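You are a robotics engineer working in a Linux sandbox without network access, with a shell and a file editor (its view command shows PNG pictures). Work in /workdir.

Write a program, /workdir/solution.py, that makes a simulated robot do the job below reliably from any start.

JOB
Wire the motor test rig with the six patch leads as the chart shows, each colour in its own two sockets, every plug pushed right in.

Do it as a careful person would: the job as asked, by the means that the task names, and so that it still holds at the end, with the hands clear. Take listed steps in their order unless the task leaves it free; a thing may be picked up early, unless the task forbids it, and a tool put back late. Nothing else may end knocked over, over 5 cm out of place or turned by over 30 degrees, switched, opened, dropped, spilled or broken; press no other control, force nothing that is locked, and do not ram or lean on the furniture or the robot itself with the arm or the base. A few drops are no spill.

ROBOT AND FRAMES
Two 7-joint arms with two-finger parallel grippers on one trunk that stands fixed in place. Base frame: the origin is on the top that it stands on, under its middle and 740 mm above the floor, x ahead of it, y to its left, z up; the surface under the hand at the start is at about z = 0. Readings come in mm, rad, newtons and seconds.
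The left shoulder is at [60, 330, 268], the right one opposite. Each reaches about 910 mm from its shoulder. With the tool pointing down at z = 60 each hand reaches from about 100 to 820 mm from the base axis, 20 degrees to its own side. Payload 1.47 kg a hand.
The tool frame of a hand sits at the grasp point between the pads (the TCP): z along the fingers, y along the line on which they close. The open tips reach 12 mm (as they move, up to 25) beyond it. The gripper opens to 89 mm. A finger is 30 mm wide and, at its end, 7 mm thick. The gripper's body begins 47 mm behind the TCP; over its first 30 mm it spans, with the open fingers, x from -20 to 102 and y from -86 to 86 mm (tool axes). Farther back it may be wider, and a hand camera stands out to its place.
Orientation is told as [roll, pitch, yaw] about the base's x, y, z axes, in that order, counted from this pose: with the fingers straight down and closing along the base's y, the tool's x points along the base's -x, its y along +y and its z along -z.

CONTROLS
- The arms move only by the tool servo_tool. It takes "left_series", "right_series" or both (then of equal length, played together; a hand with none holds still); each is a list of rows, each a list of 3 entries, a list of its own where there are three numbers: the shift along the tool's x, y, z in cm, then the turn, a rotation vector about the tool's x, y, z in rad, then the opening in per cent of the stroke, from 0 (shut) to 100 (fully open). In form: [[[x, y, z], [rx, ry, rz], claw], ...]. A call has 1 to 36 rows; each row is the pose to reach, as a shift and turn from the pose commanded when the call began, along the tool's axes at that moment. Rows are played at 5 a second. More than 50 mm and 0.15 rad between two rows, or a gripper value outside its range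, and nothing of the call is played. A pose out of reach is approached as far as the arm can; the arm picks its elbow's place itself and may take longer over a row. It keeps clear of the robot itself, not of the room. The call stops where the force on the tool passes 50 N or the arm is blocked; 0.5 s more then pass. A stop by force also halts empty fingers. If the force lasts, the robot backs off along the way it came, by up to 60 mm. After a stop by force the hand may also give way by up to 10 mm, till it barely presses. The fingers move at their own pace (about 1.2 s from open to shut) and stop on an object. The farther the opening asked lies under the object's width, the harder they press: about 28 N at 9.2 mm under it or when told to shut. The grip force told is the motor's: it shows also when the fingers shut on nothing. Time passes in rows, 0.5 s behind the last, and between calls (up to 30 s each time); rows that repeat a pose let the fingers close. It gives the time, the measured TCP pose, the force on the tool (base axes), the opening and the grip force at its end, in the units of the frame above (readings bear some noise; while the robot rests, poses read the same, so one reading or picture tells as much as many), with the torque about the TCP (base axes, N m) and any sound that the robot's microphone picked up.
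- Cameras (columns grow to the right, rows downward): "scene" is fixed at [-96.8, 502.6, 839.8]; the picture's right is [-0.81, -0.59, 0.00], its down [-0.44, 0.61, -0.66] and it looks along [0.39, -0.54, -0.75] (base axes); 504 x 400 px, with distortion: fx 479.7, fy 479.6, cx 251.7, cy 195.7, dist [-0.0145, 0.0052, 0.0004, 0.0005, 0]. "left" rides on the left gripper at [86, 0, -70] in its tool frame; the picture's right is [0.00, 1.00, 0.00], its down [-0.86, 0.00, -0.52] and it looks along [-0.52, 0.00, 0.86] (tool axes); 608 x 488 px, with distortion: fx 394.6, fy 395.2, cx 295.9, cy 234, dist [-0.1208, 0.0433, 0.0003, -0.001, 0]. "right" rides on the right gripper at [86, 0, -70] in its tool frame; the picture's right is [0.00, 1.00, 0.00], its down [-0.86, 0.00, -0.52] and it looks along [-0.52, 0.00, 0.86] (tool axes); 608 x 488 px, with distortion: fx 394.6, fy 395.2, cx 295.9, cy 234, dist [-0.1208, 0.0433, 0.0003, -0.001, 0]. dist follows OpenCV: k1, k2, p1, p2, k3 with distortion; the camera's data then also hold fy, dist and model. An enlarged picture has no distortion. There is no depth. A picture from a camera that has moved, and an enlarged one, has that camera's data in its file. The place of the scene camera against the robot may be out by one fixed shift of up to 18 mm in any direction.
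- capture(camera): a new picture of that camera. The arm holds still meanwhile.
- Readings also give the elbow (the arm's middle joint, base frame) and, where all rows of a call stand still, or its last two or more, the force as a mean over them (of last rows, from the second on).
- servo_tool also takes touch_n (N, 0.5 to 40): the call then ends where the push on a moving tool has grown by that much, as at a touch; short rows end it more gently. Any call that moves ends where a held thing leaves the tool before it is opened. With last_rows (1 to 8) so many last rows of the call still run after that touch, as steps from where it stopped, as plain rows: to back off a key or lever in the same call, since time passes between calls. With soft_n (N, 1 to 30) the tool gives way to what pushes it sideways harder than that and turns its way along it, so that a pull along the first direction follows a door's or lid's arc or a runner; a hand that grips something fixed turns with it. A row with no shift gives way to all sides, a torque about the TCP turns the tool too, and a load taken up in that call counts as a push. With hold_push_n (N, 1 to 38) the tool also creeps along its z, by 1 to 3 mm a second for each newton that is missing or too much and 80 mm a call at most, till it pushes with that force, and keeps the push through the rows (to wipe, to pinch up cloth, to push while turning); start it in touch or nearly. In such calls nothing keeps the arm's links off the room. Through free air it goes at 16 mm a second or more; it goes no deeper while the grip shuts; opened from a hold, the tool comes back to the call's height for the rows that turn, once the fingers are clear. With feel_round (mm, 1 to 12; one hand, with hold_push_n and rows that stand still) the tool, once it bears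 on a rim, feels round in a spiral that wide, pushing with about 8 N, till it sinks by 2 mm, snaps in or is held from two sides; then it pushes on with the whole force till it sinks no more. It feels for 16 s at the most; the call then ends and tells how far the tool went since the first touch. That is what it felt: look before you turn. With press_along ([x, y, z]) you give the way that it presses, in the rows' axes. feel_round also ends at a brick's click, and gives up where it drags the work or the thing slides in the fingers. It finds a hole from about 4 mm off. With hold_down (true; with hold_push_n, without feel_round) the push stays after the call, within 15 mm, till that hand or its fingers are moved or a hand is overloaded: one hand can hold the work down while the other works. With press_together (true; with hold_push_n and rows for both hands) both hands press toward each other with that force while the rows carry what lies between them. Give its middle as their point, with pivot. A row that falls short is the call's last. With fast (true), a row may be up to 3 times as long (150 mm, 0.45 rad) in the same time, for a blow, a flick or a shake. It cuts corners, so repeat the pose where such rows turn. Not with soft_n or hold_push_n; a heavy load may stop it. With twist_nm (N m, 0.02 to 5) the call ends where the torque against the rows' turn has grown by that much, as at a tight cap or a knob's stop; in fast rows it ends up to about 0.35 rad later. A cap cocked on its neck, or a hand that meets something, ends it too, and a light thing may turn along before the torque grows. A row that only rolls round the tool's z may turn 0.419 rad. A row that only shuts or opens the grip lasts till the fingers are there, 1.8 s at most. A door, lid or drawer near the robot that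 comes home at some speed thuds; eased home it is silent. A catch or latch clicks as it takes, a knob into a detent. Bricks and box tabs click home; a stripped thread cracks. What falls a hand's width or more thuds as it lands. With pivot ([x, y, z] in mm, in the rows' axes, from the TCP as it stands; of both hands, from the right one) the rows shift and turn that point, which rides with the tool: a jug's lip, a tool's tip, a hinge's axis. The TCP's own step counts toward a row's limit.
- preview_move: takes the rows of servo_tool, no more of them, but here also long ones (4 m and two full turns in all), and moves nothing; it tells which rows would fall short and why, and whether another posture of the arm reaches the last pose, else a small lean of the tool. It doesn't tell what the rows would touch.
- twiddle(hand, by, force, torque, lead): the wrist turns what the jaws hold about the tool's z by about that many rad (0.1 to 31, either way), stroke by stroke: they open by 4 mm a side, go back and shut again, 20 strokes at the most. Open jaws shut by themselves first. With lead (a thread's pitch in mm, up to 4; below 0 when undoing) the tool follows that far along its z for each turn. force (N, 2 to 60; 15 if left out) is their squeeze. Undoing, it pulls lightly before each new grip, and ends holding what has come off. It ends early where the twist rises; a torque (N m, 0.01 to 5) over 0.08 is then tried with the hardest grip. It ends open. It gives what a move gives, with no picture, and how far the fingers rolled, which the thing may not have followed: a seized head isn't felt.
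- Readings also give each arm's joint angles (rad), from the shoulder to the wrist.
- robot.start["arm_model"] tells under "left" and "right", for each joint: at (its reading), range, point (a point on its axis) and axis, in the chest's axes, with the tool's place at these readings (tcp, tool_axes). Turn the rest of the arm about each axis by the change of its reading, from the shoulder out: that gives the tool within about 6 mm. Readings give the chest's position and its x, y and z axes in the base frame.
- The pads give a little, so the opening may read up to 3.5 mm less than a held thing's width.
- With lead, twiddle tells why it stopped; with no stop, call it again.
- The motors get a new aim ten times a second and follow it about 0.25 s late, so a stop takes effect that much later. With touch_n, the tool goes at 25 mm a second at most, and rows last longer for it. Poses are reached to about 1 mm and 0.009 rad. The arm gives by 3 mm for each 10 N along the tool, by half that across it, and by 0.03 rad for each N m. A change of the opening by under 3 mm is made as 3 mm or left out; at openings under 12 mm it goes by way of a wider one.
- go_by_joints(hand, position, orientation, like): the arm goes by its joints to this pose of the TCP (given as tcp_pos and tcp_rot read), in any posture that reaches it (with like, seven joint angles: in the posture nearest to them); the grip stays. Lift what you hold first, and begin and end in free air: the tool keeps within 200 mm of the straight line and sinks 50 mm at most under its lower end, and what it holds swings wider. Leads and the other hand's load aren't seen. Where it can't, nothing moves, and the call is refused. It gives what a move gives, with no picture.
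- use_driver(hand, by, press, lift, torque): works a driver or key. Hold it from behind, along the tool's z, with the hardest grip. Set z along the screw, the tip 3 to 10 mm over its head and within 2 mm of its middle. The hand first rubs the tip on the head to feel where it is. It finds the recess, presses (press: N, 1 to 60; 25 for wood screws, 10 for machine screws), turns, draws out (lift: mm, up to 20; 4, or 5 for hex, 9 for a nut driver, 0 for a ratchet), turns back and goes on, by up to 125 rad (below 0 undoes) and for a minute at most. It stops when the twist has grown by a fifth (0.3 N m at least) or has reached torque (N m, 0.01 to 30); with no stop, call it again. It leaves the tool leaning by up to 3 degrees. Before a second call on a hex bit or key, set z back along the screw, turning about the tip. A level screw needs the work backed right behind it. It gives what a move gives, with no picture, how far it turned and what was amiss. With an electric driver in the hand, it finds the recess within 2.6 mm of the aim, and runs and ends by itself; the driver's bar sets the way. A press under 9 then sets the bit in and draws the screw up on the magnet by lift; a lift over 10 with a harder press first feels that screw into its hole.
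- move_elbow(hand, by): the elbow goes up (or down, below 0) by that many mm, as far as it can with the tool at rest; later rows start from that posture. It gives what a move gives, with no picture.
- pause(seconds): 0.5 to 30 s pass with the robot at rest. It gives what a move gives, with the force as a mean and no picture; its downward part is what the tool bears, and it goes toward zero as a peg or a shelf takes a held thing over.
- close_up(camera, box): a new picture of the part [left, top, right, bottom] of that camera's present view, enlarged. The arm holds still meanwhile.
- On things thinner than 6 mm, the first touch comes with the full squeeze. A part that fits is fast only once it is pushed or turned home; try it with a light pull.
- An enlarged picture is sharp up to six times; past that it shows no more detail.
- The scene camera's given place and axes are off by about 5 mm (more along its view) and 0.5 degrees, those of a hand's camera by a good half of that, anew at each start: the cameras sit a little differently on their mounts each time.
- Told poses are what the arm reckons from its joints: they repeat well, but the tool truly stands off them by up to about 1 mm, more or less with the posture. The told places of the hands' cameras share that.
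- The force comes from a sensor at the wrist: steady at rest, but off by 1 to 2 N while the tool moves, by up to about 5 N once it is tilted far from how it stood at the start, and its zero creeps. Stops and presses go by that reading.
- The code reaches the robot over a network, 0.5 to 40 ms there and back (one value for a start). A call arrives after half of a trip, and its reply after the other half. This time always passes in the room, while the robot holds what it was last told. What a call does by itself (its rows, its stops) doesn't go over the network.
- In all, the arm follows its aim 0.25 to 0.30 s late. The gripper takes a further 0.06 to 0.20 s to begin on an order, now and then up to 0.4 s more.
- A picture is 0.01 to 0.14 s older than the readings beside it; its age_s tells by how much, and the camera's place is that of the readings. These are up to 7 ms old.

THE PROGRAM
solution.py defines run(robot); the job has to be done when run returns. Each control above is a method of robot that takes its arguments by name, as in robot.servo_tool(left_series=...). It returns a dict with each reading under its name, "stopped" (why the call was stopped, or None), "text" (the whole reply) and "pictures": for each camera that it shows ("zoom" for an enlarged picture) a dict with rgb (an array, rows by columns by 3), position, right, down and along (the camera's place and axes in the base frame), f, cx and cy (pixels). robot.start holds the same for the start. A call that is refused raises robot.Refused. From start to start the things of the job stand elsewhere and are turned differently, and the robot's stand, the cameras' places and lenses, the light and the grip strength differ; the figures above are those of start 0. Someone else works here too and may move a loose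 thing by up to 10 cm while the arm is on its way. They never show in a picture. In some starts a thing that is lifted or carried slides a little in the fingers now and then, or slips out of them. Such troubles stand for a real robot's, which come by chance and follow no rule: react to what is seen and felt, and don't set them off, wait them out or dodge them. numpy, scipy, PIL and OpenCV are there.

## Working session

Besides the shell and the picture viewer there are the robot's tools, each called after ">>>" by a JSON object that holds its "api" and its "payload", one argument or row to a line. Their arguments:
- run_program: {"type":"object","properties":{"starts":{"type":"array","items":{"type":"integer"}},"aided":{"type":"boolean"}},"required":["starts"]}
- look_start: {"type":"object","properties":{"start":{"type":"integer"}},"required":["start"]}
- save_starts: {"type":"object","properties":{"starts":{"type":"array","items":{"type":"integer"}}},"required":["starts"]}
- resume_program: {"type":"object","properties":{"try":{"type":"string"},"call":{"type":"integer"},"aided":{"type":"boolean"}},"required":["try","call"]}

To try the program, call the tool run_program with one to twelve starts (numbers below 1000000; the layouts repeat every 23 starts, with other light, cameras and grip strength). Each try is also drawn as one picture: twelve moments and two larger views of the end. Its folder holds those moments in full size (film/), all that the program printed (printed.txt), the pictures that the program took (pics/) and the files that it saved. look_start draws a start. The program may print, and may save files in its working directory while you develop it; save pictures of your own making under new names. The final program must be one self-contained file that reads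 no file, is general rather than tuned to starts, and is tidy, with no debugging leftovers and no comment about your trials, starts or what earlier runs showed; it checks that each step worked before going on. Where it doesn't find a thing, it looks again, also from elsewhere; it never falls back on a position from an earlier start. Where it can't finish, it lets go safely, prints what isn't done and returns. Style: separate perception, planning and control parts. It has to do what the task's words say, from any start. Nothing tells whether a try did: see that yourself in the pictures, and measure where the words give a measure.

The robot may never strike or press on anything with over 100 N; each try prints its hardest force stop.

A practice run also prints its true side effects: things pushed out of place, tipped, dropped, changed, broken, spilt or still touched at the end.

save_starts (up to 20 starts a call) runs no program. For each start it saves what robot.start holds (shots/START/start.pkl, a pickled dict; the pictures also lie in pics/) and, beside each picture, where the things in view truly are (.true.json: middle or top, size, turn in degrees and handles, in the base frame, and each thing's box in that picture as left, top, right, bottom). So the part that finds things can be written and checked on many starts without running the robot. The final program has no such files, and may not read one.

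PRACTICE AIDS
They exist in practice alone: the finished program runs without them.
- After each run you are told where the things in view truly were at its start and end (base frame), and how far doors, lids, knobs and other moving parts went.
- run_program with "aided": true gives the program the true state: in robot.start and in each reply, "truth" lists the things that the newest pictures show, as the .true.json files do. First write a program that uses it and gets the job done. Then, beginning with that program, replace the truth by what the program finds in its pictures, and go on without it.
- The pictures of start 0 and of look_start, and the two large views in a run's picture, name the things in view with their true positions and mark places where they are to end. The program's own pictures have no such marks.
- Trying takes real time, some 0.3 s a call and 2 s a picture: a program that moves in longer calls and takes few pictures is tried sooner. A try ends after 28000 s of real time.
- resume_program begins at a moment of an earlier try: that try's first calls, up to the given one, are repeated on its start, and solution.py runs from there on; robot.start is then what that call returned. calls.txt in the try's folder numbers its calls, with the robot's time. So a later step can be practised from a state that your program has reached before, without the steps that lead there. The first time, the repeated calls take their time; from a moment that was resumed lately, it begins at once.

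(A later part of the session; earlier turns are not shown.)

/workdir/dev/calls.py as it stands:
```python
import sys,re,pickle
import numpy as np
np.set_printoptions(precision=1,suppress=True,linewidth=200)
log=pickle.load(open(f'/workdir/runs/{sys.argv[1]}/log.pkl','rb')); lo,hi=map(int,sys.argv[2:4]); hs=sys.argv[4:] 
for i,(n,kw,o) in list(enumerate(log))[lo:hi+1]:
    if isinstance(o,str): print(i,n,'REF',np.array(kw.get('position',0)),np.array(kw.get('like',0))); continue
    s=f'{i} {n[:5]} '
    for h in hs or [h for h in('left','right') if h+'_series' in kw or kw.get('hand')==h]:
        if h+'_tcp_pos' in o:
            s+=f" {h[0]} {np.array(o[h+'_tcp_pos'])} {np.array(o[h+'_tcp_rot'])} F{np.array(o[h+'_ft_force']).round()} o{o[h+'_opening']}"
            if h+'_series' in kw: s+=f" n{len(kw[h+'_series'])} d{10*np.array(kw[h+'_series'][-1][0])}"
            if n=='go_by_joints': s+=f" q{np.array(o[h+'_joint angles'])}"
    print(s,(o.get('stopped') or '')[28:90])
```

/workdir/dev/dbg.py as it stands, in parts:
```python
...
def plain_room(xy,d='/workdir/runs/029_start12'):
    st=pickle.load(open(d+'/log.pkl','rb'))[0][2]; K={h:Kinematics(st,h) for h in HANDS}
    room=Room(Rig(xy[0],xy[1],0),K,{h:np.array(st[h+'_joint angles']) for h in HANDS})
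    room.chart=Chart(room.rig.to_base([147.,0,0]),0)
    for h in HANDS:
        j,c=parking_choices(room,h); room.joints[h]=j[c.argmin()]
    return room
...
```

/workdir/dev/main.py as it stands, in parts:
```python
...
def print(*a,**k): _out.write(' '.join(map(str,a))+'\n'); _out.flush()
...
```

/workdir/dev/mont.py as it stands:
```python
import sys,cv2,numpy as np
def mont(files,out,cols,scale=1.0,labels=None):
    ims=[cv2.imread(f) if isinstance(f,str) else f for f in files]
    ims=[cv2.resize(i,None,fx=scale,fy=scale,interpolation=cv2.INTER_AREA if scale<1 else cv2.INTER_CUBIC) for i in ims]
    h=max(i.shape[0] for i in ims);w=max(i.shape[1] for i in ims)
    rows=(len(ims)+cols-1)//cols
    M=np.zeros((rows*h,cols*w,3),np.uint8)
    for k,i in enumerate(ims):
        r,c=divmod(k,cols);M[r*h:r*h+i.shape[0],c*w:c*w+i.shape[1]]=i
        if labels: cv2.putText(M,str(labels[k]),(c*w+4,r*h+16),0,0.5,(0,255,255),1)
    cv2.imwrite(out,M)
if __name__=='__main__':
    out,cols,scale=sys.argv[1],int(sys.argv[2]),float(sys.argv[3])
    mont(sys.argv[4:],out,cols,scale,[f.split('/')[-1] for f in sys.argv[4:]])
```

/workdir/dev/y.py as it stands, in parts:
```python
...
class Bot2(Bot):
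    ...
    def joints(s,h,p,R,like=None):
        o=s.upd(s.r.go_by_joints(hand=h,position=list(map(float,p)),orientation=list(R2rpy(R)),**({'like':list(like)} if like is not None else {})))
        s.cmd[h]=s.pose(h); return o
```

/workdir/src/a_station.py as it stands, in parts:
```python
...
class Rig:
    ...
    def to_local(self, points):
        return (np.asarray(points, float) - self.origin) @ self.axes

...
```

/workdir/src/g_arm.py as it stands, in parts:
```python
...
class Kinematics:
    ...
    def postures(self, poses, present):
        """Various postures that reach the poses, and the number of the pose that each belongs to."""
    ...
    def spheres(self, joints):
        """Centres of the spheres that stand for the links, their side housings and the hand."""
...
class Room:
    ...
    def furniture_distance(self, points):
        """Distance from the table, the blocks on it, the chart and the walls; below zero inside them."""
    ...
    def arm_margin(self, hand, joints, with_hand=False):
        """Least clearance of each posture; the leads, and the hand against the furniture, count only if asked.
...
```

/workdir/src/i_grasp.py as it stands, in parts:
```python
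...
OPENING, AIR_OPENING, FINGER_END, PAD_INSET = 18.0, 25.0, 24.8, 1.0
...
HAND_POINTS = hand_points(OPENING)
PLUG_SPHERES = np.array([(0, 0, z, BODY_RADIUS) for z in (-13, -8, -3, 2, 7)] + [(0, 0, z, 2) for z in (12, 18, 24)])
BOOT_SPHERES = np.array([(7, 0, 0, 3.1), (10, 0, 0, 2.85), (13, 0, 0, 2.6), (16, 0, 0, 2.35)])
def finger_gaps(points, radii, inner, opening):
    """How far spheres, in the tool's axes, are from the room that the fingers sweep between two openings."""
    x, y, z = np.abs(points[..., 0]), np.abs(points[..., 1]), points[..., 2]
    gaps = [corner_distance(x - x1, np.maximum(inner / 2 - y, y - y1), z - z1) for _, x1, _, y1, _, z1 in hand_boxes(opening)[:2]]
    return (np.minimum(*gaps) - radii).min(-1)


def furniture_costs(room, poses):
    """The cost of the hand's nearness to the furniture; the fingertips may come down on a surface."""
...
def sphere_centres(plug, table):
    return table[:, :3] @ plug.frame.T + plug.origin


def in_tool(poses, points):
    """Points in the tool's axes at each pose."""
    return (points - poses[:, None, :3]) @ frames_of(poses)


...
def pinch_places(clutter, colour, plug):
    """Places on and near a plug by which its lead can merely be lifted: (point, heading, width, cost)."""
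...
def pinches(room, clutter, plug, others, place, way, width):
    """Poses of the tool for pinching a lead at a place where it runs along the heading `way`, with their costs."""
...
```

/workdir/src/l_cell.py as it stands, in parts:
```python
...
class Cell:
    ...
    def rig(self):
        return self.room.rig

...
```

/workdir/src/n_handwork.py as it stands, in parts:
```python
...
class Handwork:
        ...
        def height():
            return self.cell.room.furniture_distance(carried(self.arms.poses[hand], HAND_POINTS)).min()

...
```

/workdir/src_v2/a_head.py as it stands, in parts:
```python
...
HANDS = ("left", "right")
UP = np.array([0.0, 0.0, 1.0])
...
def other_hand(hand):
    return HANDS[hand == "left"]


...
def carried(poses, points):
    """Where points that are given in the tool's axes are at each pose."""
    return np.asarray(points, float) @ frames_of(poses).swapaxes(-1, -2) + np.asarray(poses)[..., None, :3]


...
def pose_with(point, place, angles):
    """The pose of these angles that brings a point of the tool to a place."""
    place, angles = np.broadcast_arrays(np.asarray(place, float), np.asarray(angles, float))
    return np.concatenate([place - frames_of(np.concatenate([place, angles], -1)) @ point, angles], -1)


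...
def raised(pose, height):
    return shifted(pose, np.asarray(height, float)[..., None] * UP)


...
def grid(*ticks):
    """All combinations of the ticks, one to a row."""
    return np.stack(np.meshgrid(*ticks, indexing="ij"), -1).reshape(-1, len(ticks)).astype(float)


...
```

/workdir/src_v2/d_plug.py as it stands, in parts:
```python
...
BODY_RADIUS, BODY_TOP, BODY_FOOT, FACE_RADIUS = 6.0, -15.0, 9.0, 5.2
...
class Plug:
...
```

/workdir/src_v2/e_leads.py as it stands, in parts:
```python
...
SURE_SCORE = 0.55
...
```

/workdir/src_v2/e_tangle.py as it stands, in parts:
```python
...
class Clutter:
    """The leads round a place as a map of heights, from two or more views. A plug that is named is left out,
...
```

```bash
cd /workdir/dev; cat > pin2.py <<'E'
from dbg import *
import sys
def get(run,idx):
    place,o,fr,sc,cl=pickle.load(open(f'/tmp/m_{run}_{idx}.pkl','rb')); room=plain_room(place[:2]); plug=Plug(o,fr,sc); clutter=Clutter.__new__(Clutter); clutter.__dict__=cl
    return room,plug,clutter
for run,idx,colour in [('035_start2',302,'green'),('035_start2',312,'green'),('035_start2',1193,'red'),('035_start2',1204,'red'),('035_start5',737,'red')]:
    room,plug,clutter=get(run,idx)
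    print(run,idx,plug.score)
    for place, way, width, cost in pinch_places(clutter, colour, plug)[:7]:
        turned, pitch, offset = grid([0, np.pi, 0.3, -0.3, np.pi + 0.3, np.pi - 0.3], [0, -0.35, 0.35, -0.6, 0.6],[-12, -10, -5, 0, 5, 10, 12]).T
        angles = np.c_[0 * pitch, pitch, way + turned]
        poses = np.array([pose_with(np.array([x, 0, FINGER_END]), place - 9 * UP, a) for x, a in zip(offset, angles)])
        tips = carried(poses, HAND_POINTS[HAND_POINTS[:, 2] > 15])
        poses = raised(poses, np.maximum((room.rig.height(tips, 1.0) - tips[..., 2]).max(1), 0))
        x, _, z = in_tool(poses, place[None])[:, 0].T
        thick = np.vstack([BOOT_SPHERES[:3], PLUG_SPHERES[:5]]) if width < BODY_RADIUS else BOOT_SPHERES
        gaps = np.min([finger_gaps(in_tool(poses, sphere_centres(plug, thick) - rise * UP), thick[:, 3], inner, OPENING) for rise, inner in ((0, width + 3), (5, OPENING), (12, OPENING), (20, OPENING))], 0)
        a,b,c=(FINGER_END - z > 1.0) , (np.abs(x) < 12.5) , (gaps > -0.5); f=np.isfinite(furniture_costs(room,poses))
        print('  ',room.rig.to_local(place),width,'deep',a.sum(),'x',(a&b).sum(),'gap',(a&b&c).sum(),'furn',(a&b&c&f).sum(), 'furn only',(a&b&f).sum())
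print(SURE_SCORE)
room,plug,clutter=get('035_start2',1309)
place,way,width,cost=pinch_places(clutter,'white',plug)[1]
poses,costs=pinches(room, clutter, plug, [], place, way, width); print(poses)
for hand in HANDS:
    j,n=room.kinematics[hand].postures(poses,room.joints[hand]); print(hand,len(j), np.sort(room.arm_margin(hand,j))[::-1][:10] if len(j) else '')
E
python3 pin2.py; grep -n "SURE_SCORE *=" ../src/*.py
```

```text
035_start2 302 0.7451931169750454
   [ -30.39 -381.06    9.68] 3.2 deep 0 x 0 gap 0 furn 0 furn only 0
   [ -27.54 -380.88    8.85] 3.2 deep 0 x 0 gap 0 furn 0 furn only 0
   [ -25.75 -380.61    8.51] 3.2 deep 0 x 0 gap 0 furn 0 furn only 0
   [ -22.13 -380.06    8.23] 3.2 deep 0 x 0 gap 0 furn 0 furn only 0
   [ -17.22 -379.3     7.33] 3.2 deep 0 x 0 gap 0 furn 0 furn only 0
   [ -15.5  -379.      7.25] 3.2 deep 0 x 0 gap 0 furn 0 furn only 0
   [ -12.18 -378.51    6.76] 3.2 deep 0 x 0 gap 0 furn 0 furn only 0
035_start2 312 0.7340617973236748
   [ 139.44 -373.28    3.25] 3.2 deep 8 x 8 gap 0 furn 0 furn only 0
   [ 126.21 -370.51    3.59] 3.2 deep 6 x 6 gap 0 furn 0 furn only 0
   [ 126.68 -370.47    3.58] 3.2 deep 6 x 6 gap 0 furn 0 furn only 0
   [ 139.21 -371.14    3.68] 3.2 deep 42 x 42 gap 0 furn 0 furn only 34
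035_start2 1193 0.7657192492656042
   [ -7.93 391.9    7.62] 3.2 deep 114 x 114 gap 14 furn 0 furn only 0
   [-24.7  402.68  10.29] 12.0 deep 174 x 174 gap 40 furn 0 furn only 0
   [-27.85 377.78   3.53] 3.7 deep 24 x 24 gap 0 furn 0 furn only 0
   [ -5.69 391.68   7.32] 3.2 deep 108 x 108 gap 18 furn 0 furn only 0
   [ -5.1  391.6    7.25] 3.2 deep 106 x 106 gap 24 furn 0 furn only 0
   [ -4.3  391.36   7.2 ] 3.2 deep 108 x 108 gap 24 furn 0 furn only 0
   [ -4.5  391.46   7.22] 3.2 deep 106 x 106 gap 24 furn 0 furn only 0
035_start2 1204 0.38543505806588746
   [161.88 363.88   2.79] 3.2 deep 66 x 66 gap 14 furn 0 furn only 0
035_start5 737 0.7869081386728795
   [ -8.15 387.13  10.03] 3.2 deep 16 x 16 gap 0 furn 0 furn only 0
   [  7.31 399.4    6.09] 12.0 deep 102 x 102 gap 16 furn 0 furn only 0
   [ 12.37 373.9    5.95] 3.7 deep 18 x 18 gap 0 furn 0 furn only 0
   [-33.57 379.09  15.32] 3.2 deep 0 x 0 gap 0 furn 0 furn only 0
   [-33.35 379.22  15.3 ] 3.2 deep 0 x 0 gap 0 furn 0 furn only 0
   [-31.23 379.84  14.9 ] 3.2 deep 0 x 0 gap 0 furn 0 furn only 0
   [-27.13 381.11  14.05] 3.2 deep 0 x 0 gap 0 furn 0 furn only 0
0.55
[[ 242.52 -349.59   44.71    0.      0.      1.97]
 [ 242.52 -349.59   44.71    0.      0.      5.11]
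 [ 238.85 -348.49   44.71    0.      0.      1.67]
 [ 238.85 -348.49   44.71    0.      0.      4.81]
 [ 245.58 -347.72   44.71    0.      0.      5.41]
 [ 245.58 -347.72   44.71    0.      0.      2.27]]
left 59 [ 9.07  9.    6.11  6.06  3.53  3.51  2.27  2.19 -0.52 -0.58]
right 0 
../src/e_leads.py:9:SURE_SCORE = 0.55
```

```bash
cd /workdir; python3 dev/calls.py 035_start2 730 795 left right | cut -c1-220; python3 dev/calls.py 035_start5 822 848 left right | cut -c1-220
```

```text
730 servo  l [335.   -5.9 456.1] [-0.   0.   2.2] F[ 1. -0. -0.] o12.0 n5 d[21.6  6.2 25.4] r [ 376.7 -170.3  447.4] [ 0.4 -0.7  1. ] F[-1.  1. -0.] o0.0 
731 pause  l [334.8  -6.1 456.3] [-0.   0.   2.2] F[ 1. -0. -0.] o12.0 r [ 376.7 -170.3  447.4] [ 0.4 -0.7  1. ] F[-1.  1. -0.] o0.0 
732 close  
733 servo  l [342.3 -27.  482.5] [-0.   0.   2.9] F[ 1. -0. -0.] o12.0 n6 d[ 21.1   6.4 -25.7] r [ 376.7 -170.3  447.5] [ 0.4 -0.7  1. ] F[-1.  1. -0.] o0.0 
734 pause  l [342.4 -26.9 482.5] [-0.   0.   2.8] F[ 1. -1. -0.] o12.0 r [ 376.7 -170.3  447.4] [ 0.4 -0.7  1. ] F[-1.  0. -0.] o0.0 
735 close  
736 servo  l [348.6  -9.6 473.4] [0.  0.  3.1] F[ 1. -0. -0.] o12.0 n7 d[  1.  -18.1   9. ] r [ 376.7 -170.3  447.4] [ 0.4 -0.7  1. ] F[-1.  1. -0.] o0.0 
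737 servo  l [357.9  10.6 464.3] [-0.   0.  -2.9] F[ 1. -1. -0.] o12.0 n7 d[  8.  -21.    8.7] r [ 376.7 -170.3  447.4] [ 0.4 -0.7  1. ] F[-1.  1. -0.] o0.0 
738 go_by  l [357.8  10.6 464.4] [-0.   0.  -2.9] F[ 1. -1. -0.] o12.0 q[-1.3 -0.9  1.   1.3  0.9  2.2  0.4] r [ 553.1 -196.4  435. ] [-0.4  1.   2.7] F[-0.  1. -0.] o0.0 q[ 0.1 -0.5  0.1  2.4 -0.9  0.2  1.2] 
739 go_by  l [357.8  10.5 464.4] [-0.   0.  -2.9] F[ 1. -1. -0.] o12.0 q[-1.3 -0.9  1.   1.3  0.9  2.2  0.4] r [ 549.5 -181.5  434.7] [-0.3  1.1  2.8] F[-0.  1. -0.] o0.0 q[ 0.1 -0.5  0.1  2.4 -0.9  0.2  1.2] 
740 go_by  l [357.8  11.4 464.3] [-0.   0.  -2.9] F[ 1.  0. -1.] o12.0 q[-1.3 -0.9  1.   1.3  0.9  2.2  0.4] r [501.3 -82.3 243.8] [-0.4  0.6 -2.2] F[-1.  1. -0.] o0.0 q[-1.3  0.5  1.7  2.2  0.3  0.7 -0.9] m was blocked 
741 servo  l [357.6  11.7 464.5] [-0.   0.  -2.9] F[ 1. -0. -0.] o12.0 r [501.3 -82.1 243.7] [-0.4  0.6 -2.2] F[-1.  1. -0.] o19.9 n1 d[0. 0. 0.] 
742 servo  l [357.7  11.6 464.5] [-0.   0.  -2.9] F[ 1. -0. -0.] o12.0 r [501.6 -82.1 246.8] [-0.4  0.6 -2.2] F[-1.  1. -1.] o19.9 n1 d[ 1.8 -1.  -2.2] 
743 servo  l [357.7  11.6 464.5] [-0.   0.  -2.9] F[ 1. -0. -0.] o12.0 r [501.6 -82.1 246.8] [-0.4  0.6 -2.2] F[-1.  0. -0.] o43.9 n1 d[0. 0. 0.] 
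744 servo  l [357.7  11.7 464.6] [-0.   0.  -2.9] F[ 1. -0. -0.] o12.0 r [500.9 -82.4 288. ] [-0.4  0.6 -2.2] F[-1.  1. -1.] o43.9 n3 d[ 24.1 -13.9 -30.7] 
745 servo  l [357.7  11.7 464.5] [-0.   0.  -2.9] F[ 1. -0. -0.] o12.0 r [500.8 -82.3 287.9] [-0.4  0.6 -2.2] F[-1.  1. -1.] o18.0 n1 d[0. 0. 0.] 
746 go_by  l [357.6  11.5 464.5] [-0.   0.  -2.9] F[ 1. -0. -0.] o12.0 q[-1.3 -0.9  1.   1.3  0.9  2.2  0.4] r [ 391.6 -306.7  537.6] [ 0.1  0.1 -2.3] F[-0.  1. -0.] o18.0 q[-0.1 -0.4  0.1  1.5  0.   1.8 -0.8] 
747 go_by  l [357.7  11.7 464.5] [-0.   0.  -2.9] F[ 1. -0. -0.] o12.0 q[-1.3 -0.9  1.   1.3  0.9  2.2  0.4] r [ 359.9 -329.1  564.6] [ 0.1  0.1 -2.3] F[-0.  1. -0.] o18.0 q[ 0.  -0.5  0.   1.5 -0.   1.9 -0.8] 
748 servo  l [354.7  10.  462.6] [ 0.   0.  -2.7] F[ 1. -0. -0.] o12.0 n7 d[-3.2  0.7  1.7] r [ 360.3 -330.3  564.5] [ 0.1  0.1 -2.3] F[-1.  1. -0.] o18.0 
749 servo  l [342.5  11.  457.4] [ 0.   0.  -2.4] F[ 1. -1. -0.] o12.0 n7 d[-9.9 -6.8  5.7] r [ 360.2 -330.2  564.5] [ 0.1  0.1 -2.3] F[-1.  1. -0.] o18.0 
750 servo  l [341.3  11.7 456. ] [ 0.  -0.  -2.4] F[ 1. -0. -0.] o12.0 n1 d[-0.7 -1.3  1.4] r [ 360.3 -330.2  564.5] [ 0.1  0.1 -2.3] F[-1.  1. -0.] o18.0 
751 go_by  l [341.3  11.6 456.1] [ 0.  -0.  -2.4] F[ 1. -1. -0.] o12.0 q[-1.3 -1.   0.9  1.4  1.   2.2  0.9] r [ 358.8 -168.9  345.4] [ 0.4  1.4 -1. ] F[-1.  0. -0.] o18.0 q[-0.3 -0.3 -0.   2.5  1.2  1.8 -2.3] 
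752 servo  l [341.3  11.6 456.1] [ 0.  -0.  -2.4] F[ 1. -0. -0.] o12.0 n1 d[-0.  0.  0.] r [ 359.  -169.   345.6] [ 0.4  1.4 -1. ] F[-1.  1. -1.] o18.0 
753 pause  l [341.3  11.6 456.1] [ 0.  -0.  -2.4] F[ 1. -0. -0.] o12.0 r [ 359.  -169.   345.6] [ 0.4  1.4 -1. ] F[-1.  0. -0.] o18.0 
754 close  
755 servo  l [310.3  18.7 481.1] [-0.  -0.   3.1] F[ 2. -0. -0.] o12.0 n8 d[-16.4 -26.7 -25. ] r [ 359.  -168.9  345.6] [ 0.4  1.4 -1. ] F[-1.  1. -0.] o18.0 
756 pause  l [310.5  18.9 481. ] [-0.  -0.   3.1] F[ 2. -1. -1.] o12.0 r [ 359.  -168.9  345.6] [ 0.4  1.4 -1. ] F[-1.  0. -0.] o18.0 
757 close  
758 servo  l [297.1  46.6 455.6] [0.  0.  2.2] F[ 1. -1. -0.] o12.0 n8 d[-16.  -26.8  25. ] r [ 359.  -168.9  345.6] [ 0.4  1.4 -1. ] F[-1.  1. -1.] o18.0 
759 pause  l [297.2  47.1 455.5] [0.  0.  2.2] F[ 2. -1. -0.] o12.0 r [ 359.  -168.9  345.6] [ 0.4  1.4 -1. ] F[-1.  1. -1.] o18.0 
760 close  
761 servo  l [309.3  75.5 481.5] [0.  0.  1.3] F[ 1. -1. -0.] o12.0 n8 d[-16.5 -26.2 -25.7] r [ 359.  -168.9  345.6] [ 0.4  1.4 -1. ] F[-1.  0. -0.] o18.0 
762 pause  l [309.3  75.4 481.3] [0.  0.  1.3] F[ 1. -1. -1.] o12.0 r [ 359.  -168.9  345.6] [ 0.4  1.4 -1. ] F[-1.  1. -0.] o18.0 
763 close  
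764 servo  l [305.8  70.6 472.3] [0.  0.  1.7] F[ 1. -1. -0.] o12.0 n7 d[5.7 2.  8.4] r [ 359.  -168.9  345.6] [ 0.4  1.4 -1. ] F[-1.  0. -1.] o18.0 
765 servo  l [310.8  63.3 465.4] [0.  0.  2.1] F[ 1. -0. -0.] o12.0 n7 d[ 8.3 -4.2  7.9] r [ 359.  -168.9  345.6] [ 0.4  1.4 -1. ] F[-1.  0. -0.] o18.0 
766 go_by  l [310.8  63.4 465.4] [0.  0.  2.1] F[ 1. -1. -0.] o12.0 q[-0.8 -0.7  0.9  1.6  0.6  2.  -0.8] r [ 323.7 -252.9  157.9] [ 0.1 -0.  -2.3] F[-1.  1. -0.] o18.0 q[ 0.  -0.7  0.4  2.8  0.1  1.  -0.6] 
767 go_by  l [310.8  63.4 465.4] [0.  0.  2.1] F[ 1. -1. -0.] o12.0 q[-0.8 -0.7  0.9  1.6  0.6  2.  -0.8] r [ 358.6 -245.1  178.3] [ 0.5  0.1 -2.4] F[-1.  1.  0.] o18.0 q[ 0.1 -0.8  0.5  2.9 -0.2  0.7 -0.1] 
768 go_by  l [310.8  63.4 465.4] [0.  0.  2.1] F[ 1. -0. -0.] o12.0 q[-0.8 -0.7  0.9  1.6  0.6  2.  -0.8] r [292.2 -41.2 283.9] [ 1.1  1.1 -1.9] F[-0.  1. -0.] o18.0 q[ 0.4 -1.1  1.   2.9 -1.   0.5  1.6] 
769 go_by  l [310.8  63.4 465.4] [0.  0.  2.1] F[ 1. -1. -0.] o12.0 q[-0.8 -0.7  0.9  1.6  0.6  2.  -0.8] r [227.5  10.3 282.9] [ 1.5  1.3 -1.3] F[-0.  1. -1.] o18.0 q[ 0.5 -1.2  1.1  2.9 -1.2  0.4  2.1] 
770 servo  l [310.9  63.4 465.4] [0.  0.  2.1] F[ 1. -0. -1.] o12.0 r [227.6  10.2 283. ] [ 1.5  1.3 -1.3] F[-0.  1. -1.] o24.7 n1 d[0. 0. 0.] 
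771 servo  l [310.9  63.4 465.4] [0.  0.  2.1] F[ 1. -0. -1.] o12.0 r [229.   10.8 284.2] [ 1.4  1.3 -1.3] F[-0.  1. -0.] o24.7 n1 d[0.9 0.5 0.7] 
772 close  
773 servo  l [310.8  63.4 465.4] [0.  0.  2.1] F[ 1. -0. -0.] o12.0 r [301.6  41.3 281.9] [ 1.5  1.3 -1.3] F[-1.  0. -1.] o24.7 n4 d[-0.2 -0.2 79.2] 
774 close  
775 servo  l [310.9  63.4 465.4] [0.  0.  2.1] F[ 1. -0. -0.] o12.0 r [348.2  58.4 280.3] [ 1.4  1.4 -1.3] F[-0.  1. -0.] o24.7 n8 d[-0.9  3.  49.8] 
776 servo  l [310.8  63.4 465.4] [0.  0.  2.1] F[ 1. -0. -0.] o12.0 r [348.2  58.4 280.3] [ 1.4  1.4 -1.3] F[-0.  1. -0.] o12.0 n1 d[0. 0. 0.] 
777 servo  l [383.2 134.8 377.9] [0.  0.  1.2] F[ 1. -1. -0.] o12.0 n14 d[-25.8 -98.4  86.9] r [348.2  58.4 280.3] [ 1.4  1.4 -1.3] F[-1.  0. -0.] o12.0 
778 servo  l [451.9 197.4 291. ] [-0.   0.   0.3] F[ 1. -1. -0.] o12.0 n14 d[-84.7 -39.3  86.2] r [348.2  58.5 280.3] [ 1.4  1.4 -1.3] F[-1.  0. -1.] o12.0 
779 servo  l [451.8 198.2 291.2] [-0.   0.   0.3] F[ 1. -1. -0.] o50.4 n1 d[0. 0. 0.] r [348.2  58.5 280.3] [ 1.4  1.4 -1.3] F[-1.  0. -0.] o12.0 
780 pause  l [451.8 198.2 291.1] [-0.   0.   0.3] F[ 1. -1. -0.] o50.4 r [348.2  58.4 280.3] [ 1.4  1.4 -1.3] F[-0.  0. -0.] o12.0 
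781 servo  l [451.3 198.2 361.7] [-0.  -0.   0.3] F[ 1. -1. -1.] o50.4 n4 d[ -0.  -0. -70.] r [348.2  58.4 280.3] [ 1.4  1.4 -1.3] F[-0.  0. -1.] o12.0 
782 go_by  l [245.7 565.7 564.8] [-0.2 -0.1  2. ] F[ 1. -1. -0.] o50.4 q[-0.8 -0.4 -0.   1.5 -0.   1.9 -2. ] r [348.   58.6 280.1] [ 1.4  1.4 -1.3] F[-0.  0. -0.] o12.0 q[-0.1 -0.7  1.2  2.6 -2.1  0.5  2.8] 
783 servo  l [246.7 565.7 564.9] [-0.2 -0.1  2. ] F[ 1. -1. -0.] o50.4 r [348.5  58.4 172.3] [ 1.4  1.4 -1.3] F[-0.  0. -0.] o12.0 n22 d[-105.   -23.3    3.6] 
784 servo  l [246.7 565.7 564.9] [-0.2 -0.1  2. ] F[ 1. -1. -0.] o50.4 r [347.8  59.2 109.3] [ 1.4  1.4 -1.3] F[-0.  1.  0.] o12.0 n13 d[-62.  -14.1   1.8] 
785 servo  l [246.7 565.7 564.9] [-0.2 -0.1  2. ] F[ 1. -1. -0.] o50.4 r [347.9  58.9 109. ] [ 1.4  1.4 -1.3] F[-0.  0. -0.] o20.4 n1 d[0. 0. 0.] 
786 servo  l [246.7 565.7 564.9] [-0.2 -0.1  2. ] F[ 1. -1. -0.] o50.4 r [347.8  59.1 111.1] [ 1.4  1.4 -1.3] F[-0.  1. -0.] o20.4 n1 d[ 2.9  0.6 -0.1] 
787 servo  l [246.7 565.7 564.9] [-0.2 -0.1  2. ] F[ 1. -1. -0.] o50.4 r [347.8  59.2 111.1] [ 1.4  1.4 -1.3] F[-0.  1. -1.] o43.7 n1 d[0. 0. 0.] 
788 servo  l [246.8 565.7 564.8] [-0.2 -0.1  2. ] F[ 1. -1.  0.] o50.4 r [348.2  58.6 232.3] [ 1.4  1.4 -1.3] F[-0.  0. -0.] o43.7 n7 d[117.3  26.3  -4. ] 
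789 servo  l [246.7 565.7 564.9] [-0.2 -0.1  2. ] F[ 1. -1. -0.] o50.4 r [348.2  58.6 232.4] [ 1.4  1.4 -1.3] F[-0.  0. -0.] o17.5 n1 d[0. 0. 0.] 
790 go_by  l [246.7 565.7 564.9] [-0.2 -0.1  2. ] F[ 2. -1. -0.] o50.4 q[-0.8 -0.4 -0.   1.5 -0.   1.9 -2. ] r [312.5  98.1 311.9] [0.  0.4 2.6] F[-0.  0. -0.] o17.5 q[ 0.1  0.3  1.3  1.7 -0.6  1.5  2. ] 
791 pause  l [246.7 565.7 564.9] [-0.2 -0.1  2. ] F[ 1. -1. -0.] o50.4 r [312.9  97.8 311.7] [0.  0.4 2.6] F[-0.  0. -0.] o17.5 
792 close  
793 close  
794 close  
795 go_by  l [246.8 565.7 564.9] [-0.2 -0.1  2. ] F[ 2. -1. -0.] o50.4 q[-0.8 -0.4 -0.   1.5 -0.   1.9 -2. ] r [272.   99.9 313.5] [0.  0.4 2.6] F[-0.  1. -0.] o17.5 q[ 0.1  0.2  1.3  1.7 -0.5  1.5  2. ] 
822 pause  l [ 92.4 171.7 124.1] [-0.4  0.   2.6] F[-0. -1.  0.] o18.0 r [ 360.  -330.4  564.2] [-0.1  0.2  2.5] F[ 0. -0.  0.] o0.0 
823 close  
824 go_by  l [312.9 496.1 525.5] [ 0.1  0.1 -1.7] F[-0. -0.  0.] o18.0 q[-0.7 -0.5  0.1  1.6  0.   1.8  0.8] r [ 360.  -330.4  564.2] [-0.1  0.2  2.5] F[0. 0. 0.] o0.0 q[ 0.  -0.5 -0.   1.5 -0.   1.9  0.6] 
825 go_by  l [246.3 564.4 564.1] [ 0.1  0.1 -1.5] F[ 0. -1. -0.] o18.0 q[-0.9 -0.5 -0.   1.5 -0.   1.9  0.8] r [ 360.  -330.3  564.2] [-0.1  0.2  2.5] F[0. 0. 0.] o0.0 q[ 0.  -0.5 -0.   1.5 -0.   1.9  0.6] 
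826 go_by  l [247.1 564.  564. ] [ 0.1  0.1 -1.5] F[ 0. -0.  0.] o18.0 q[-0.9 -0.5 -0.   1.5 -0.   1.9  0.8] r [136.5 197.9 160.9] [-0.3 -0.2  2.6] F[0. 0. 0.] o0.0 q[ 0.7  0.2  0.8  2.2 -0.1  0.5  2. ] 
827 servo  l [247.3 563.9 564. ] [ 0.1  0.1 -1.5] F[ 0. -1.  0.] o18.0 r [136.9 198.  161.1] [-0.3 -0.2  2.6] F[0. 0. 0.] o18.0 n1 d[0. 0. 0.] 
828 servo  l [247.2 563.9 564. ] [ 0.1  0.1 -1.5] F[ 0. -0.  0.] o18.0 r [135.6 198.5  71.7] [-0.3 -0.2  2.6] F[ 0. -0.  0.] o18.0 n5 d[16.9 22.1 84.8] 
829 close  
830 servo  l [247.3 563.9 564. ] [ 0.1  0.1 -1.5] F[ 0. -0.  0.] o18.0 r [137.2 198.3  37.7] [-0.3 -0.2  2.6] F[-0.  0.  0.] o18.0 n7 d[ 7.7  8.3 32.8] 
831 servo  l [247.3 563.9 564. ] [ 0.1  0.1 -1.5] F[ 0. -0.  0.] o18.0 r [136.8 198.1  31.1] [-0.3 -0.2  2.6] F[0. 1. 1.] o17.5 n7 d[0.6 2.1 6. ] 
832 servo  l [247.3 563.9 564. ] [ 0.1  0.1 -1.5] F[ 0. -0.  0.] o18.0 r [136.7 198.   30.9] [-0.3 -0.2  2.6] F[0. 0. 0.] o12.0 n1 d[0. 0. 0.] 
833 servo  l [247.2 563.9 564. ] [ 0.1  0.1 -1.5] F[ 0. -0.  0.] o18.0 r [171.5 209.4 123.2] [-0.2 -0.1  2.6] F[ 0. -0.  0.] o12.0 n14 d[  65.  -171.7 -169.1] 
834 servo  l [247.3 563.9 564. ] [ 0.1  0.1 -1.5] F[-0. -0.  0.] o18.0 r [171.4 209.4 122.9] [-0.2 -0.1  2.6] F[0. 0. 0.] o12.0 n14 d[  82.6  -65.6 -237.4] 
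835 servo  l [247.3 563.9 564. ] [ 0.1  0.1 -1.5] F[-0. -0.  0.] o18.0 r [171.4 209.5 123. ] [-0.2 -0.1  2.6] F[0. 0. 0.] o12.0 n14 d[  83.2  -65.7 -237.5] 
836 servo  l [247.3 563.9 564. ] [ 0.1  0.1 -1.5] F[ 0. -0.  0.] o18.0 r [171.4 209.5 123. ] [-0.2 -0.1  2.6] F[-0. -0.  0.] o12.0 n14 d[  83.2  -65.6 -237.4] 
837 servo  l [247.3 563.9 564. ] [ 0.1  0.1 -1.5] F[-0. -0.  0.] o18.0 r [171.4 209.5 123. ] [-0.2 -0.1  2.6] F[-0. -0.  0.] o12.0 n14 d[  83.2  -65.6 -237.4] 
838 servo  l [247.3 563.9 564. ] [ 0.1  0.1 -1.5] F[ 0. -0.  0.] o18.0 r [171.4 209.5 123. ] [-0.2 -0.1  2.6] F[-0.  0.  0.] o12.0 n14 d[  83.2  -65.6 -237.4] 
839 servo  l [247.3 563.9 564. ] [ 0.1  0.1 -1.5] F[-0. -0.  0.] o18.0 r [171.4 209.5 123. ] [-0.2 -0.1  2.6] F[-0.  0.  0.] o12.0 n14 d[  83.2  -65.6 -237.4] 
840 servo  l [247.3 563.9 564. ] [ 0.1  0.1 -1.5] F[-0. -0.  0.] o18.0 r [171.4 209.5 123. ] [-0.2 -0.1  2.6] F[-0. -0.  0.] o12.0 n14 d[  83.2  -65.6 -237.4] 
841 servo  l [247.3 563.9 564. ] [ 0.1  0.1 -1.5] F[-0. -0.  0.] o18.0 r [171.4 209.5 123. ] [-0.2 -0.1  2.6] F[-0. -0.  0.] o12.0 n14 d[  83.2  -65.6 -237.4] 
842 servo  l [247.3 563.9 564. ] [ 0.1  0.1 -1.5] F[-0. -0.  0.] o18.0 r [171.4 209.5 123. ] [-0.2 -0.1  2.6] F[ 0. -0.  0.] o12.0 n14 d[  83.2  -65.6 -237.4] 
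843 servo  l [247.3 563.9 564. ] [ 0.1  0.1 -1.5] F[ 0. -0.  0.] o18.0 r [171.4 209.5 123. ] [-0.2 -0.1  2.6] F[0. 0. 0.] o12.0 n14 d[  83.2  -65.6 -237.4] 
844 servo  l [247.3 563.9 564. ] [ 0.1  0.1 -1.5] F[-0. -0.  0.] o18.0 r [171.4 209.5 123. ] [-0.2 -0.1  2.6] F[-0.  0.  0.] o12.0 n14 d[  83.2  -65.6 -237.4] 
845 servo  l [247.3 563.9 564. ] [ 0.1  0.1 -1.5] F[-0. -0.  0.] o18.0 r [171.4 209.5 123. ] [-0.2 -0.1  2.6] F[-0.  0.  0.] o12.0 n14 d[  83.2  -65.6 -237.4] 
846 servo  l [247.3 563.9 564. ] [ 0.1  0.1 -1.5] F[-0. -0.  0.] o18.0 r [171.4 209.5 123. ] [-0.2 -0.1  2.6] F[-0.  0.  0.] o12.0 n14 d[  83.2  -65.6 -237.4] 
847 servo  l [247.3 563.9 564. ] [ 0.1  0.1 -1.5] F[-0. -1.  0.] o18.0 r [171.4 209.5 123. ] [-0.2 -0.1  2.6] F[-0. -0.  0.] o12.0 n14 d[  83.2  -65.6 -237.4] 
848 servo  l [247.3 563.9 564. ] [ 0.1  0.1 -1.5] F[ 0. -0.  0.] o18.0 r [171.4 209.5 123. ] [-0.2 -0.1  2.6] F[-0.  0.  0.] o12.0 n12 d[  36.8 -100.7 -196.3] 
```

```bash
cd /workdir; python3 dev/show.py 035_start4 | cut -c1-330 | grep -v "^[0-9]*/[0-9]*s search" | head -70
```

```text
62/95s calib [329 -15 -0.] 0.29 [10, 10, 5, 7, 12, 8, 10, 10, 10, 12, 12, 10, 11, 7]
94/170s measure blue d001 [-0.2 -239 26] t92 b-27 s0.73; g1.86; lift blue right plug 2.7 ; sh 12
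117/207s hanging blue [6. -22 -133] d003 t171 b2 s0.59; slow plan_catch 21; catch 3.9  slant 62 [-0.4 0. -0.8]; REFUSED go_by_joints it found no way there; nothing moved; REFUSED go_by_joints it found no way there; nothing moved; nearer [0.4 -0.5 0.2] 1 d004 t171 b2 s0.69; sh 11; descent 7.6 8 1; dep 8.0; stood 9.3; IN blue OUT 
164/304s Setback: the blue plug is not home in OUT A; inspect 2.5 [-0.5 -0.0] d005 t1 b-0 s0.55; dep 4.6; stood 9.0; IN blue PLUS; press 0.1; SEATED PLUS 1
216/374s standing blue d006 [-31 -52 53] t1 b-0 s0.71; g0.1; lift blue right plug 0.5 ; sh 12; inspect 3.2 [0.3 -1.5] d007 t0 b0 s0.41; dep 6.0; stood 8.8; IN blue OUT A; press 2.5
259/434s Setback: the blue plug is not home in OUT A
270/445s standing blue d008 [-32 -52 53] t0 b-0 s0.73; g0.06; lift blue right plug 0.2 ; sh 11
296/481s standing blue d010 [-77 -153 50] t2 b2 s0.75; g0.01; lift blue right plug 0.1 ; sh 12
317/514s hanging blue [-14 -20 -102] d011 t117 b30 s0.58; catch 1.2  slant 45 [-0.7 0. -0.7]; nearer [-0.8 0.4 -0.9] 1 d012 t116 b30 s0.69; sh 11; descent 3.7 13 1; dep 8.7; stood 11; IN blue OUT A; press 0.0; SEATED OUT A 1; inspect 1.0 [2.8 -0.7] d013 t4 b4 s0.54; dep 4.5; stood 8.3; IN blue PLUS; press -0.2; SEATED PLUS 2
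419/685s measure black d014 [204 259 6.7] t87 b42 s0.68; g3.58
428/697s measure black d015 [12 245 27] t74 b-2 s0.71; g0.78; lift black left plug 1.5 ; sh 11
436/712s Setback: the left hand can't turn the lead
454/738s hanging black [-1. 25 -150] d017 t136 b44 s0.74; catch 1.6  slant 45 [-0.7 -0. -0.7]; nearer [-1.5 -0.5 -0.9] 1 d018 t135 b45 s0.62; sh 11; descent 2.3 16 1; dep 3.5; feel 12 [0.34 -0.15] [0.5 -0.8 1.1]; stood 12; IN black GROUND; press -0.1; SEATED GROUND 3; inspect 1.5 [-4.7 0.2] d019 t15 b-2 s0.69; dep 4.8; stood 7.9
539/860s measure green d020 [-42 -341 25] t90 b-6 s0.77; g1.5
549/873s measure green d021 [139 -360 12] t123 b-33 s0.73; g-; lift green right pinch 3.0 ; sh 12
572/913s hanging green [-5. 26 -135] d023 t143 b15 s0.70; catch 3.5  slant 45 [-0.7 0. -0.7]; nearer [-0.0 1.2 0.0] 2 d024 t143 b14 s0.76; sh 11
606/973s hanging green [17 0. -157] d025 t62 b62 s0.58; catch 0.6  slant 0 [-1. 0. 0.]; nearer [2.6 -0.5 1.5] 3 d026 t63 b63 s0.76; sh 11; descent 3.1 16 3; dep 1.4; feel 10 [1.5 -0.27] [-0.1 0. 0.6]; stood 10; IN green MINUS; press -0.1; SEATED MINUS 5; inspect 2.8 [-1.7 -0.3] d027 t3 b3 s0.62; dep 6.8; stood 10; IN green OUT B
688/1100s measure yellow d028 [-23 -297 24] t90 b-6 s0.69; g1.5
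698/1114s measure yellow d029 [159 -281 4.9] t92 b1 s0.68; g-; lift yellow right pinch 2.8 ; sh 12
721/1152s hanging yellow [-11 27 -142] d031 t108 b62 s0.61; catch 0.4  slant 20 [-0.9 -0. -0.3]; nearer [-0.3 -2.2 -0.5] 2 d032 t109 b63 s0.69; sh 11
754/1202s hanging yellow [-5. -15 -140] d033 t121 b53 s0.63; catch 0.6  slant 35 [-0.8 -0. -0.5]; nearer [-0.7 2.3 -0.4] 1 d034 t122 b52 s0.74; sh 11; descent 2.3 16 1; dep 5.8; stood 10; IN yellow OUT; press -0.1; SEATED OUT 7
799/1272s Setback: the right arm has no way to get there; inspect 3.5 [0.7 -2.2] d035 t2 b2 s0.36; dep 1.1; feel 9.9 [0.59 0.02] [0.3 0.4 0.7]; stood 9.9; IN yellow POWER; press -0.1; SEATED POWER 8
855/1343s measure white d036 [71 195 42] t90 b-89 s0.30
866/1357s measure white d037 [154 318 16] t176 b-2 s0.75; g-; lift white left cable 7.2 ; sh 2.5
889/1397s hanging white [-18 3. -123] d038 t103 b76 s0.66; catch 0.7  slant 20 [-0.9 -0. -0.3]; nearer [0.5 0.3 -0.3] 0 d039 t104 b76 s0.66; sh 11
921/1452s hanging white [4. 15 -163] d040 t67 b66 s0.76; catch 0.3  slant 0 [-1. -0. 0.]; nearer [0.0 -1.3 -1.4] 2 d041 t65 b63 s0.59; sh 11; descent 1.1 16 1; dep 3.4; feel 13 [-0.46 -1.52] [-0.2 0.2 0.9]; stood 13; IN white PULSE; press -0.3; SEATED PULSE 9; inspect 1.5 [17 -0.8] d042 t34 b-34 s0.72; dep 1.4; feel 10 [0.94 0.2
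1012/1579s measure red d043 [163 330 8.3] t75 b-6 s0.79; g3.08
1023/1594s measure red d044 [1.1 394 7.2] t90 b11 s0.79; g-; lift red left pinch 4.7 ; sh 12
1047/1640s hanging red [37 14 -146] d045 t96 b84 s0.61; catch 0.2  slant 20 [-0.9 -0. -0.3]; nearer [-0.3 -1.0 -0.6] 1 d046 t95 b85 s0.69; sh 11
1079/1689s hanging red [-5. 14 -130] d047 t144 b26 s0.67; catch 2.2  slant 45 [-0.7 -0. -0.7]; nearer [-2.3 -0.5 -1.8] 1 d048 t144 b26 s0.72; sh 11; descent 0.8 12 1; dep 4.0; feel 13 [0.71 0.32] [0.3 0.3 1.1]; stood 13; IN red +12 V; press -0.3; SEATED +12 V 11; inspect 1.6 [-0.1 -4.0] d049 t2 b2 s0.47; dep 7.0; stood 9.8; IN r
1164/1811s standing white d050 [-77 154 51] t2 b-2 s0.64
1170/1817s standing black d051 [-28 153 50] t1 b-1 s0.58
1176/1824s standing red d052 [22 154 51] t1 b-1 s0.69
1182/1831s standing black d053 [-81 51 51] t1 b-0 s0.53
1188/1837s standing white d054 [-81 -0.2 51] t2 b-1 s0.64
1194/1843s standing green d055 [-82 -51 51] t1 b0 s0.73
1200/1849s standing yellow d056 [-32 51 50] t1 b-1 s0.72
1206/1855s standing blue d057 [-32 -51 51] t2 b1 s0.74
1212/1861s standing red d058 [49 51 50] t3 b1 s0.76
1218/1868s standing yellow d059 [50 -52 50] t1 b-0 s0.73
1225/1878s standing blue d060 [-77 -154 50] t2 b-2 s0.70
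1231/1884s standing green d061 [-18 -154 51] t0 b-0 s0.72; All six leads are plugged in as the chart shows.
1231/1884s END 12 checked 12 sim 1887 real 2347 cpu 339
```

```bash
cd /workdir/dev; cat > blk.py <<'E'
from dbg import *
import sys
run,i=sys.argv[1],int(sys.argv[2])
d='/workdir/runs/'+run; log=pickle.load(open(d+'/log.pkl','rb')); place=pickle.load(open(d+'/cal2.pkl','rb'))[0]
room=plain_room(place[:2],d)
for k in range(i-2,i+1):
    print(k,log[k][0],np.round(log[k][1].get('like',[]),2), [np.round(log[k][2][h+'_joint angles'],2) for h in HANDS] if not isinstance(log[k][2],str) and 'left_joint angles' in log[k][2] else '')
print(log[i][2]['text'][:900])
hand=log[i][1]['hand']; o=other_hand(hand)
room.joints[o]=np.array(log[i][2][o+'_joint angles'])
a=np.array(log[i-1][2][hand+'_joint angles']); b=np.array(log[i][1]['like']); e=np.array(log[i][2][hand+'_joint angles'])
path=np.linspace(a,b,11); print(room.arm_margin(hand,path,True)); print(room.arm_margin(hand,e[None],True))
K=room.kinematics[hand]; c=K.spheres(e[None])[0]; print(np.c_[room.rig.to_local(c),room.furniture_distance(c)-K.LINK_RADII])
print((e-a)/(b-a))
E
python3 blk.py 035_start2 740
```

```text
738 go_by_joints [ 0.17 -0.47  0.07  2.37 -0.9   0.25  1.25] [array([-1.27, -0.88,  0.99,  1.3 ,  0.91,  2.18,  0.4 ]), array([ 0.14, -0.47,  0.1 ,  2.38, -0.88,  0.24,  1.24])]
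739 go_by_joints [ 0.17 -0.46  0.08  2.38 -0.96  0.2   1.23] [array([-1.27, -0.88,  0.99,  1.3 ,  0.91,  2.18,  0.4 ]), array([ 0.14, -0.47,  0.11,  2.39, -0.92,  0.2 ,  1.21])]
740 go_by_joints [-0.34  0.49  0.39  2.18 -1.84 -1.41  0.38] [array([-1.27, -0.88,  0.99,  1.31,  0.91,  2.18,  0.4 ]), array([-1.29,  0.46,  1.69,  2.22,  0.35,  0.72, -0.93])]
clock: 1137.6
left_tcp_pos: [357.8, 11.4, 464.3]
left_tcp_rot: [-0.002, 0.002, -2.883]
left_ft_force: [1.4, 0.0, -0.7]
left_torque: [-0.02, 0.24, 0.0]
left_opening: 12.0
left_finger_force: 27.7
left_joint angles: [-1.271, -0.885, 0.993, 1.306, 0.911, 2.182, 0.398]
left_elbow: [40.1, 118.0, 475.8]
right_tcp_pos: [501.3, -82.3, 243.8]
right_tcp_rot: [-0.421, 0.627, -2.238]
right_ft_force: [-1.0, 1.4, -0.1]
right_torque: [-0.19, -0.12, -0.06]
right_opening: 0.0
right_finger_force: 23.0
right_joint angles: [-1.29, 0.459, 1.686, 2.217, 0.346, 0.723, -0.932]
right_elbow: [145.0, -435.0, 533.1]
the right forearm leant on something, up to 160 N
chest position: [0.3, 0.2, 267.9]
chest axes: [[1.0, 0.0, -0.0002], [0.0, 1.0, -0.0001], [0.0002, 0.0001, 1.0]]
hardest press of base, trunk or arm so far: 87 N
stops so far: 1
stopped (right hand): the arm was blocked (forearm on something outside); the 
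[48.17 40.9  37.83 42.03 49.02 53.85 43.39 35.66 34.66 44.59 50.79]
[-3.21]
[[-269.26 -314.89  267.9   139.11]
 [-206.8  -296.87  267.9   157.13]
 [-205.63 -337.06  346.71  120.94]
 [-253.08 -371.01  386.11   92.99]
 [-240.5  -414.65  478.05   45.35]
 [-191.15 -405.07  541.23   52.93]
 [-165.07 -465.21  509.1    -3.21]
 [ -68.67 -436.1   532.71   27.9 ]
 [ -83.77 -386.99  553.5    77.01]
 [ -31.35 -343.25  514.17  126.75]
 [  27.89 -310.44  458.08  161.56]
 [ 100.24 -279.16  383.43  190.84]
 [  93.98 -238.67  420.13  223.33]
 [ 169.36 -238.3   432.7   190.64]
 [ 170.1  -191.23  380.89  160.11]
 [ 170.9  -140.81  325.38   92.3 ]
 [ 171.48 -103.83  284.67   68.72]
 [ 216.28  -64.65  357.38  120.4 ]
 [ 172.09  -65.5   242.48   75.52]
 [ 215.14  -97.8   240.78   27.38]
 [ 128.6   -60.1   273.79  119.08]]
[ 2.96  0.97  5.66  0.81 -1.38 -0.33  2.59]
```

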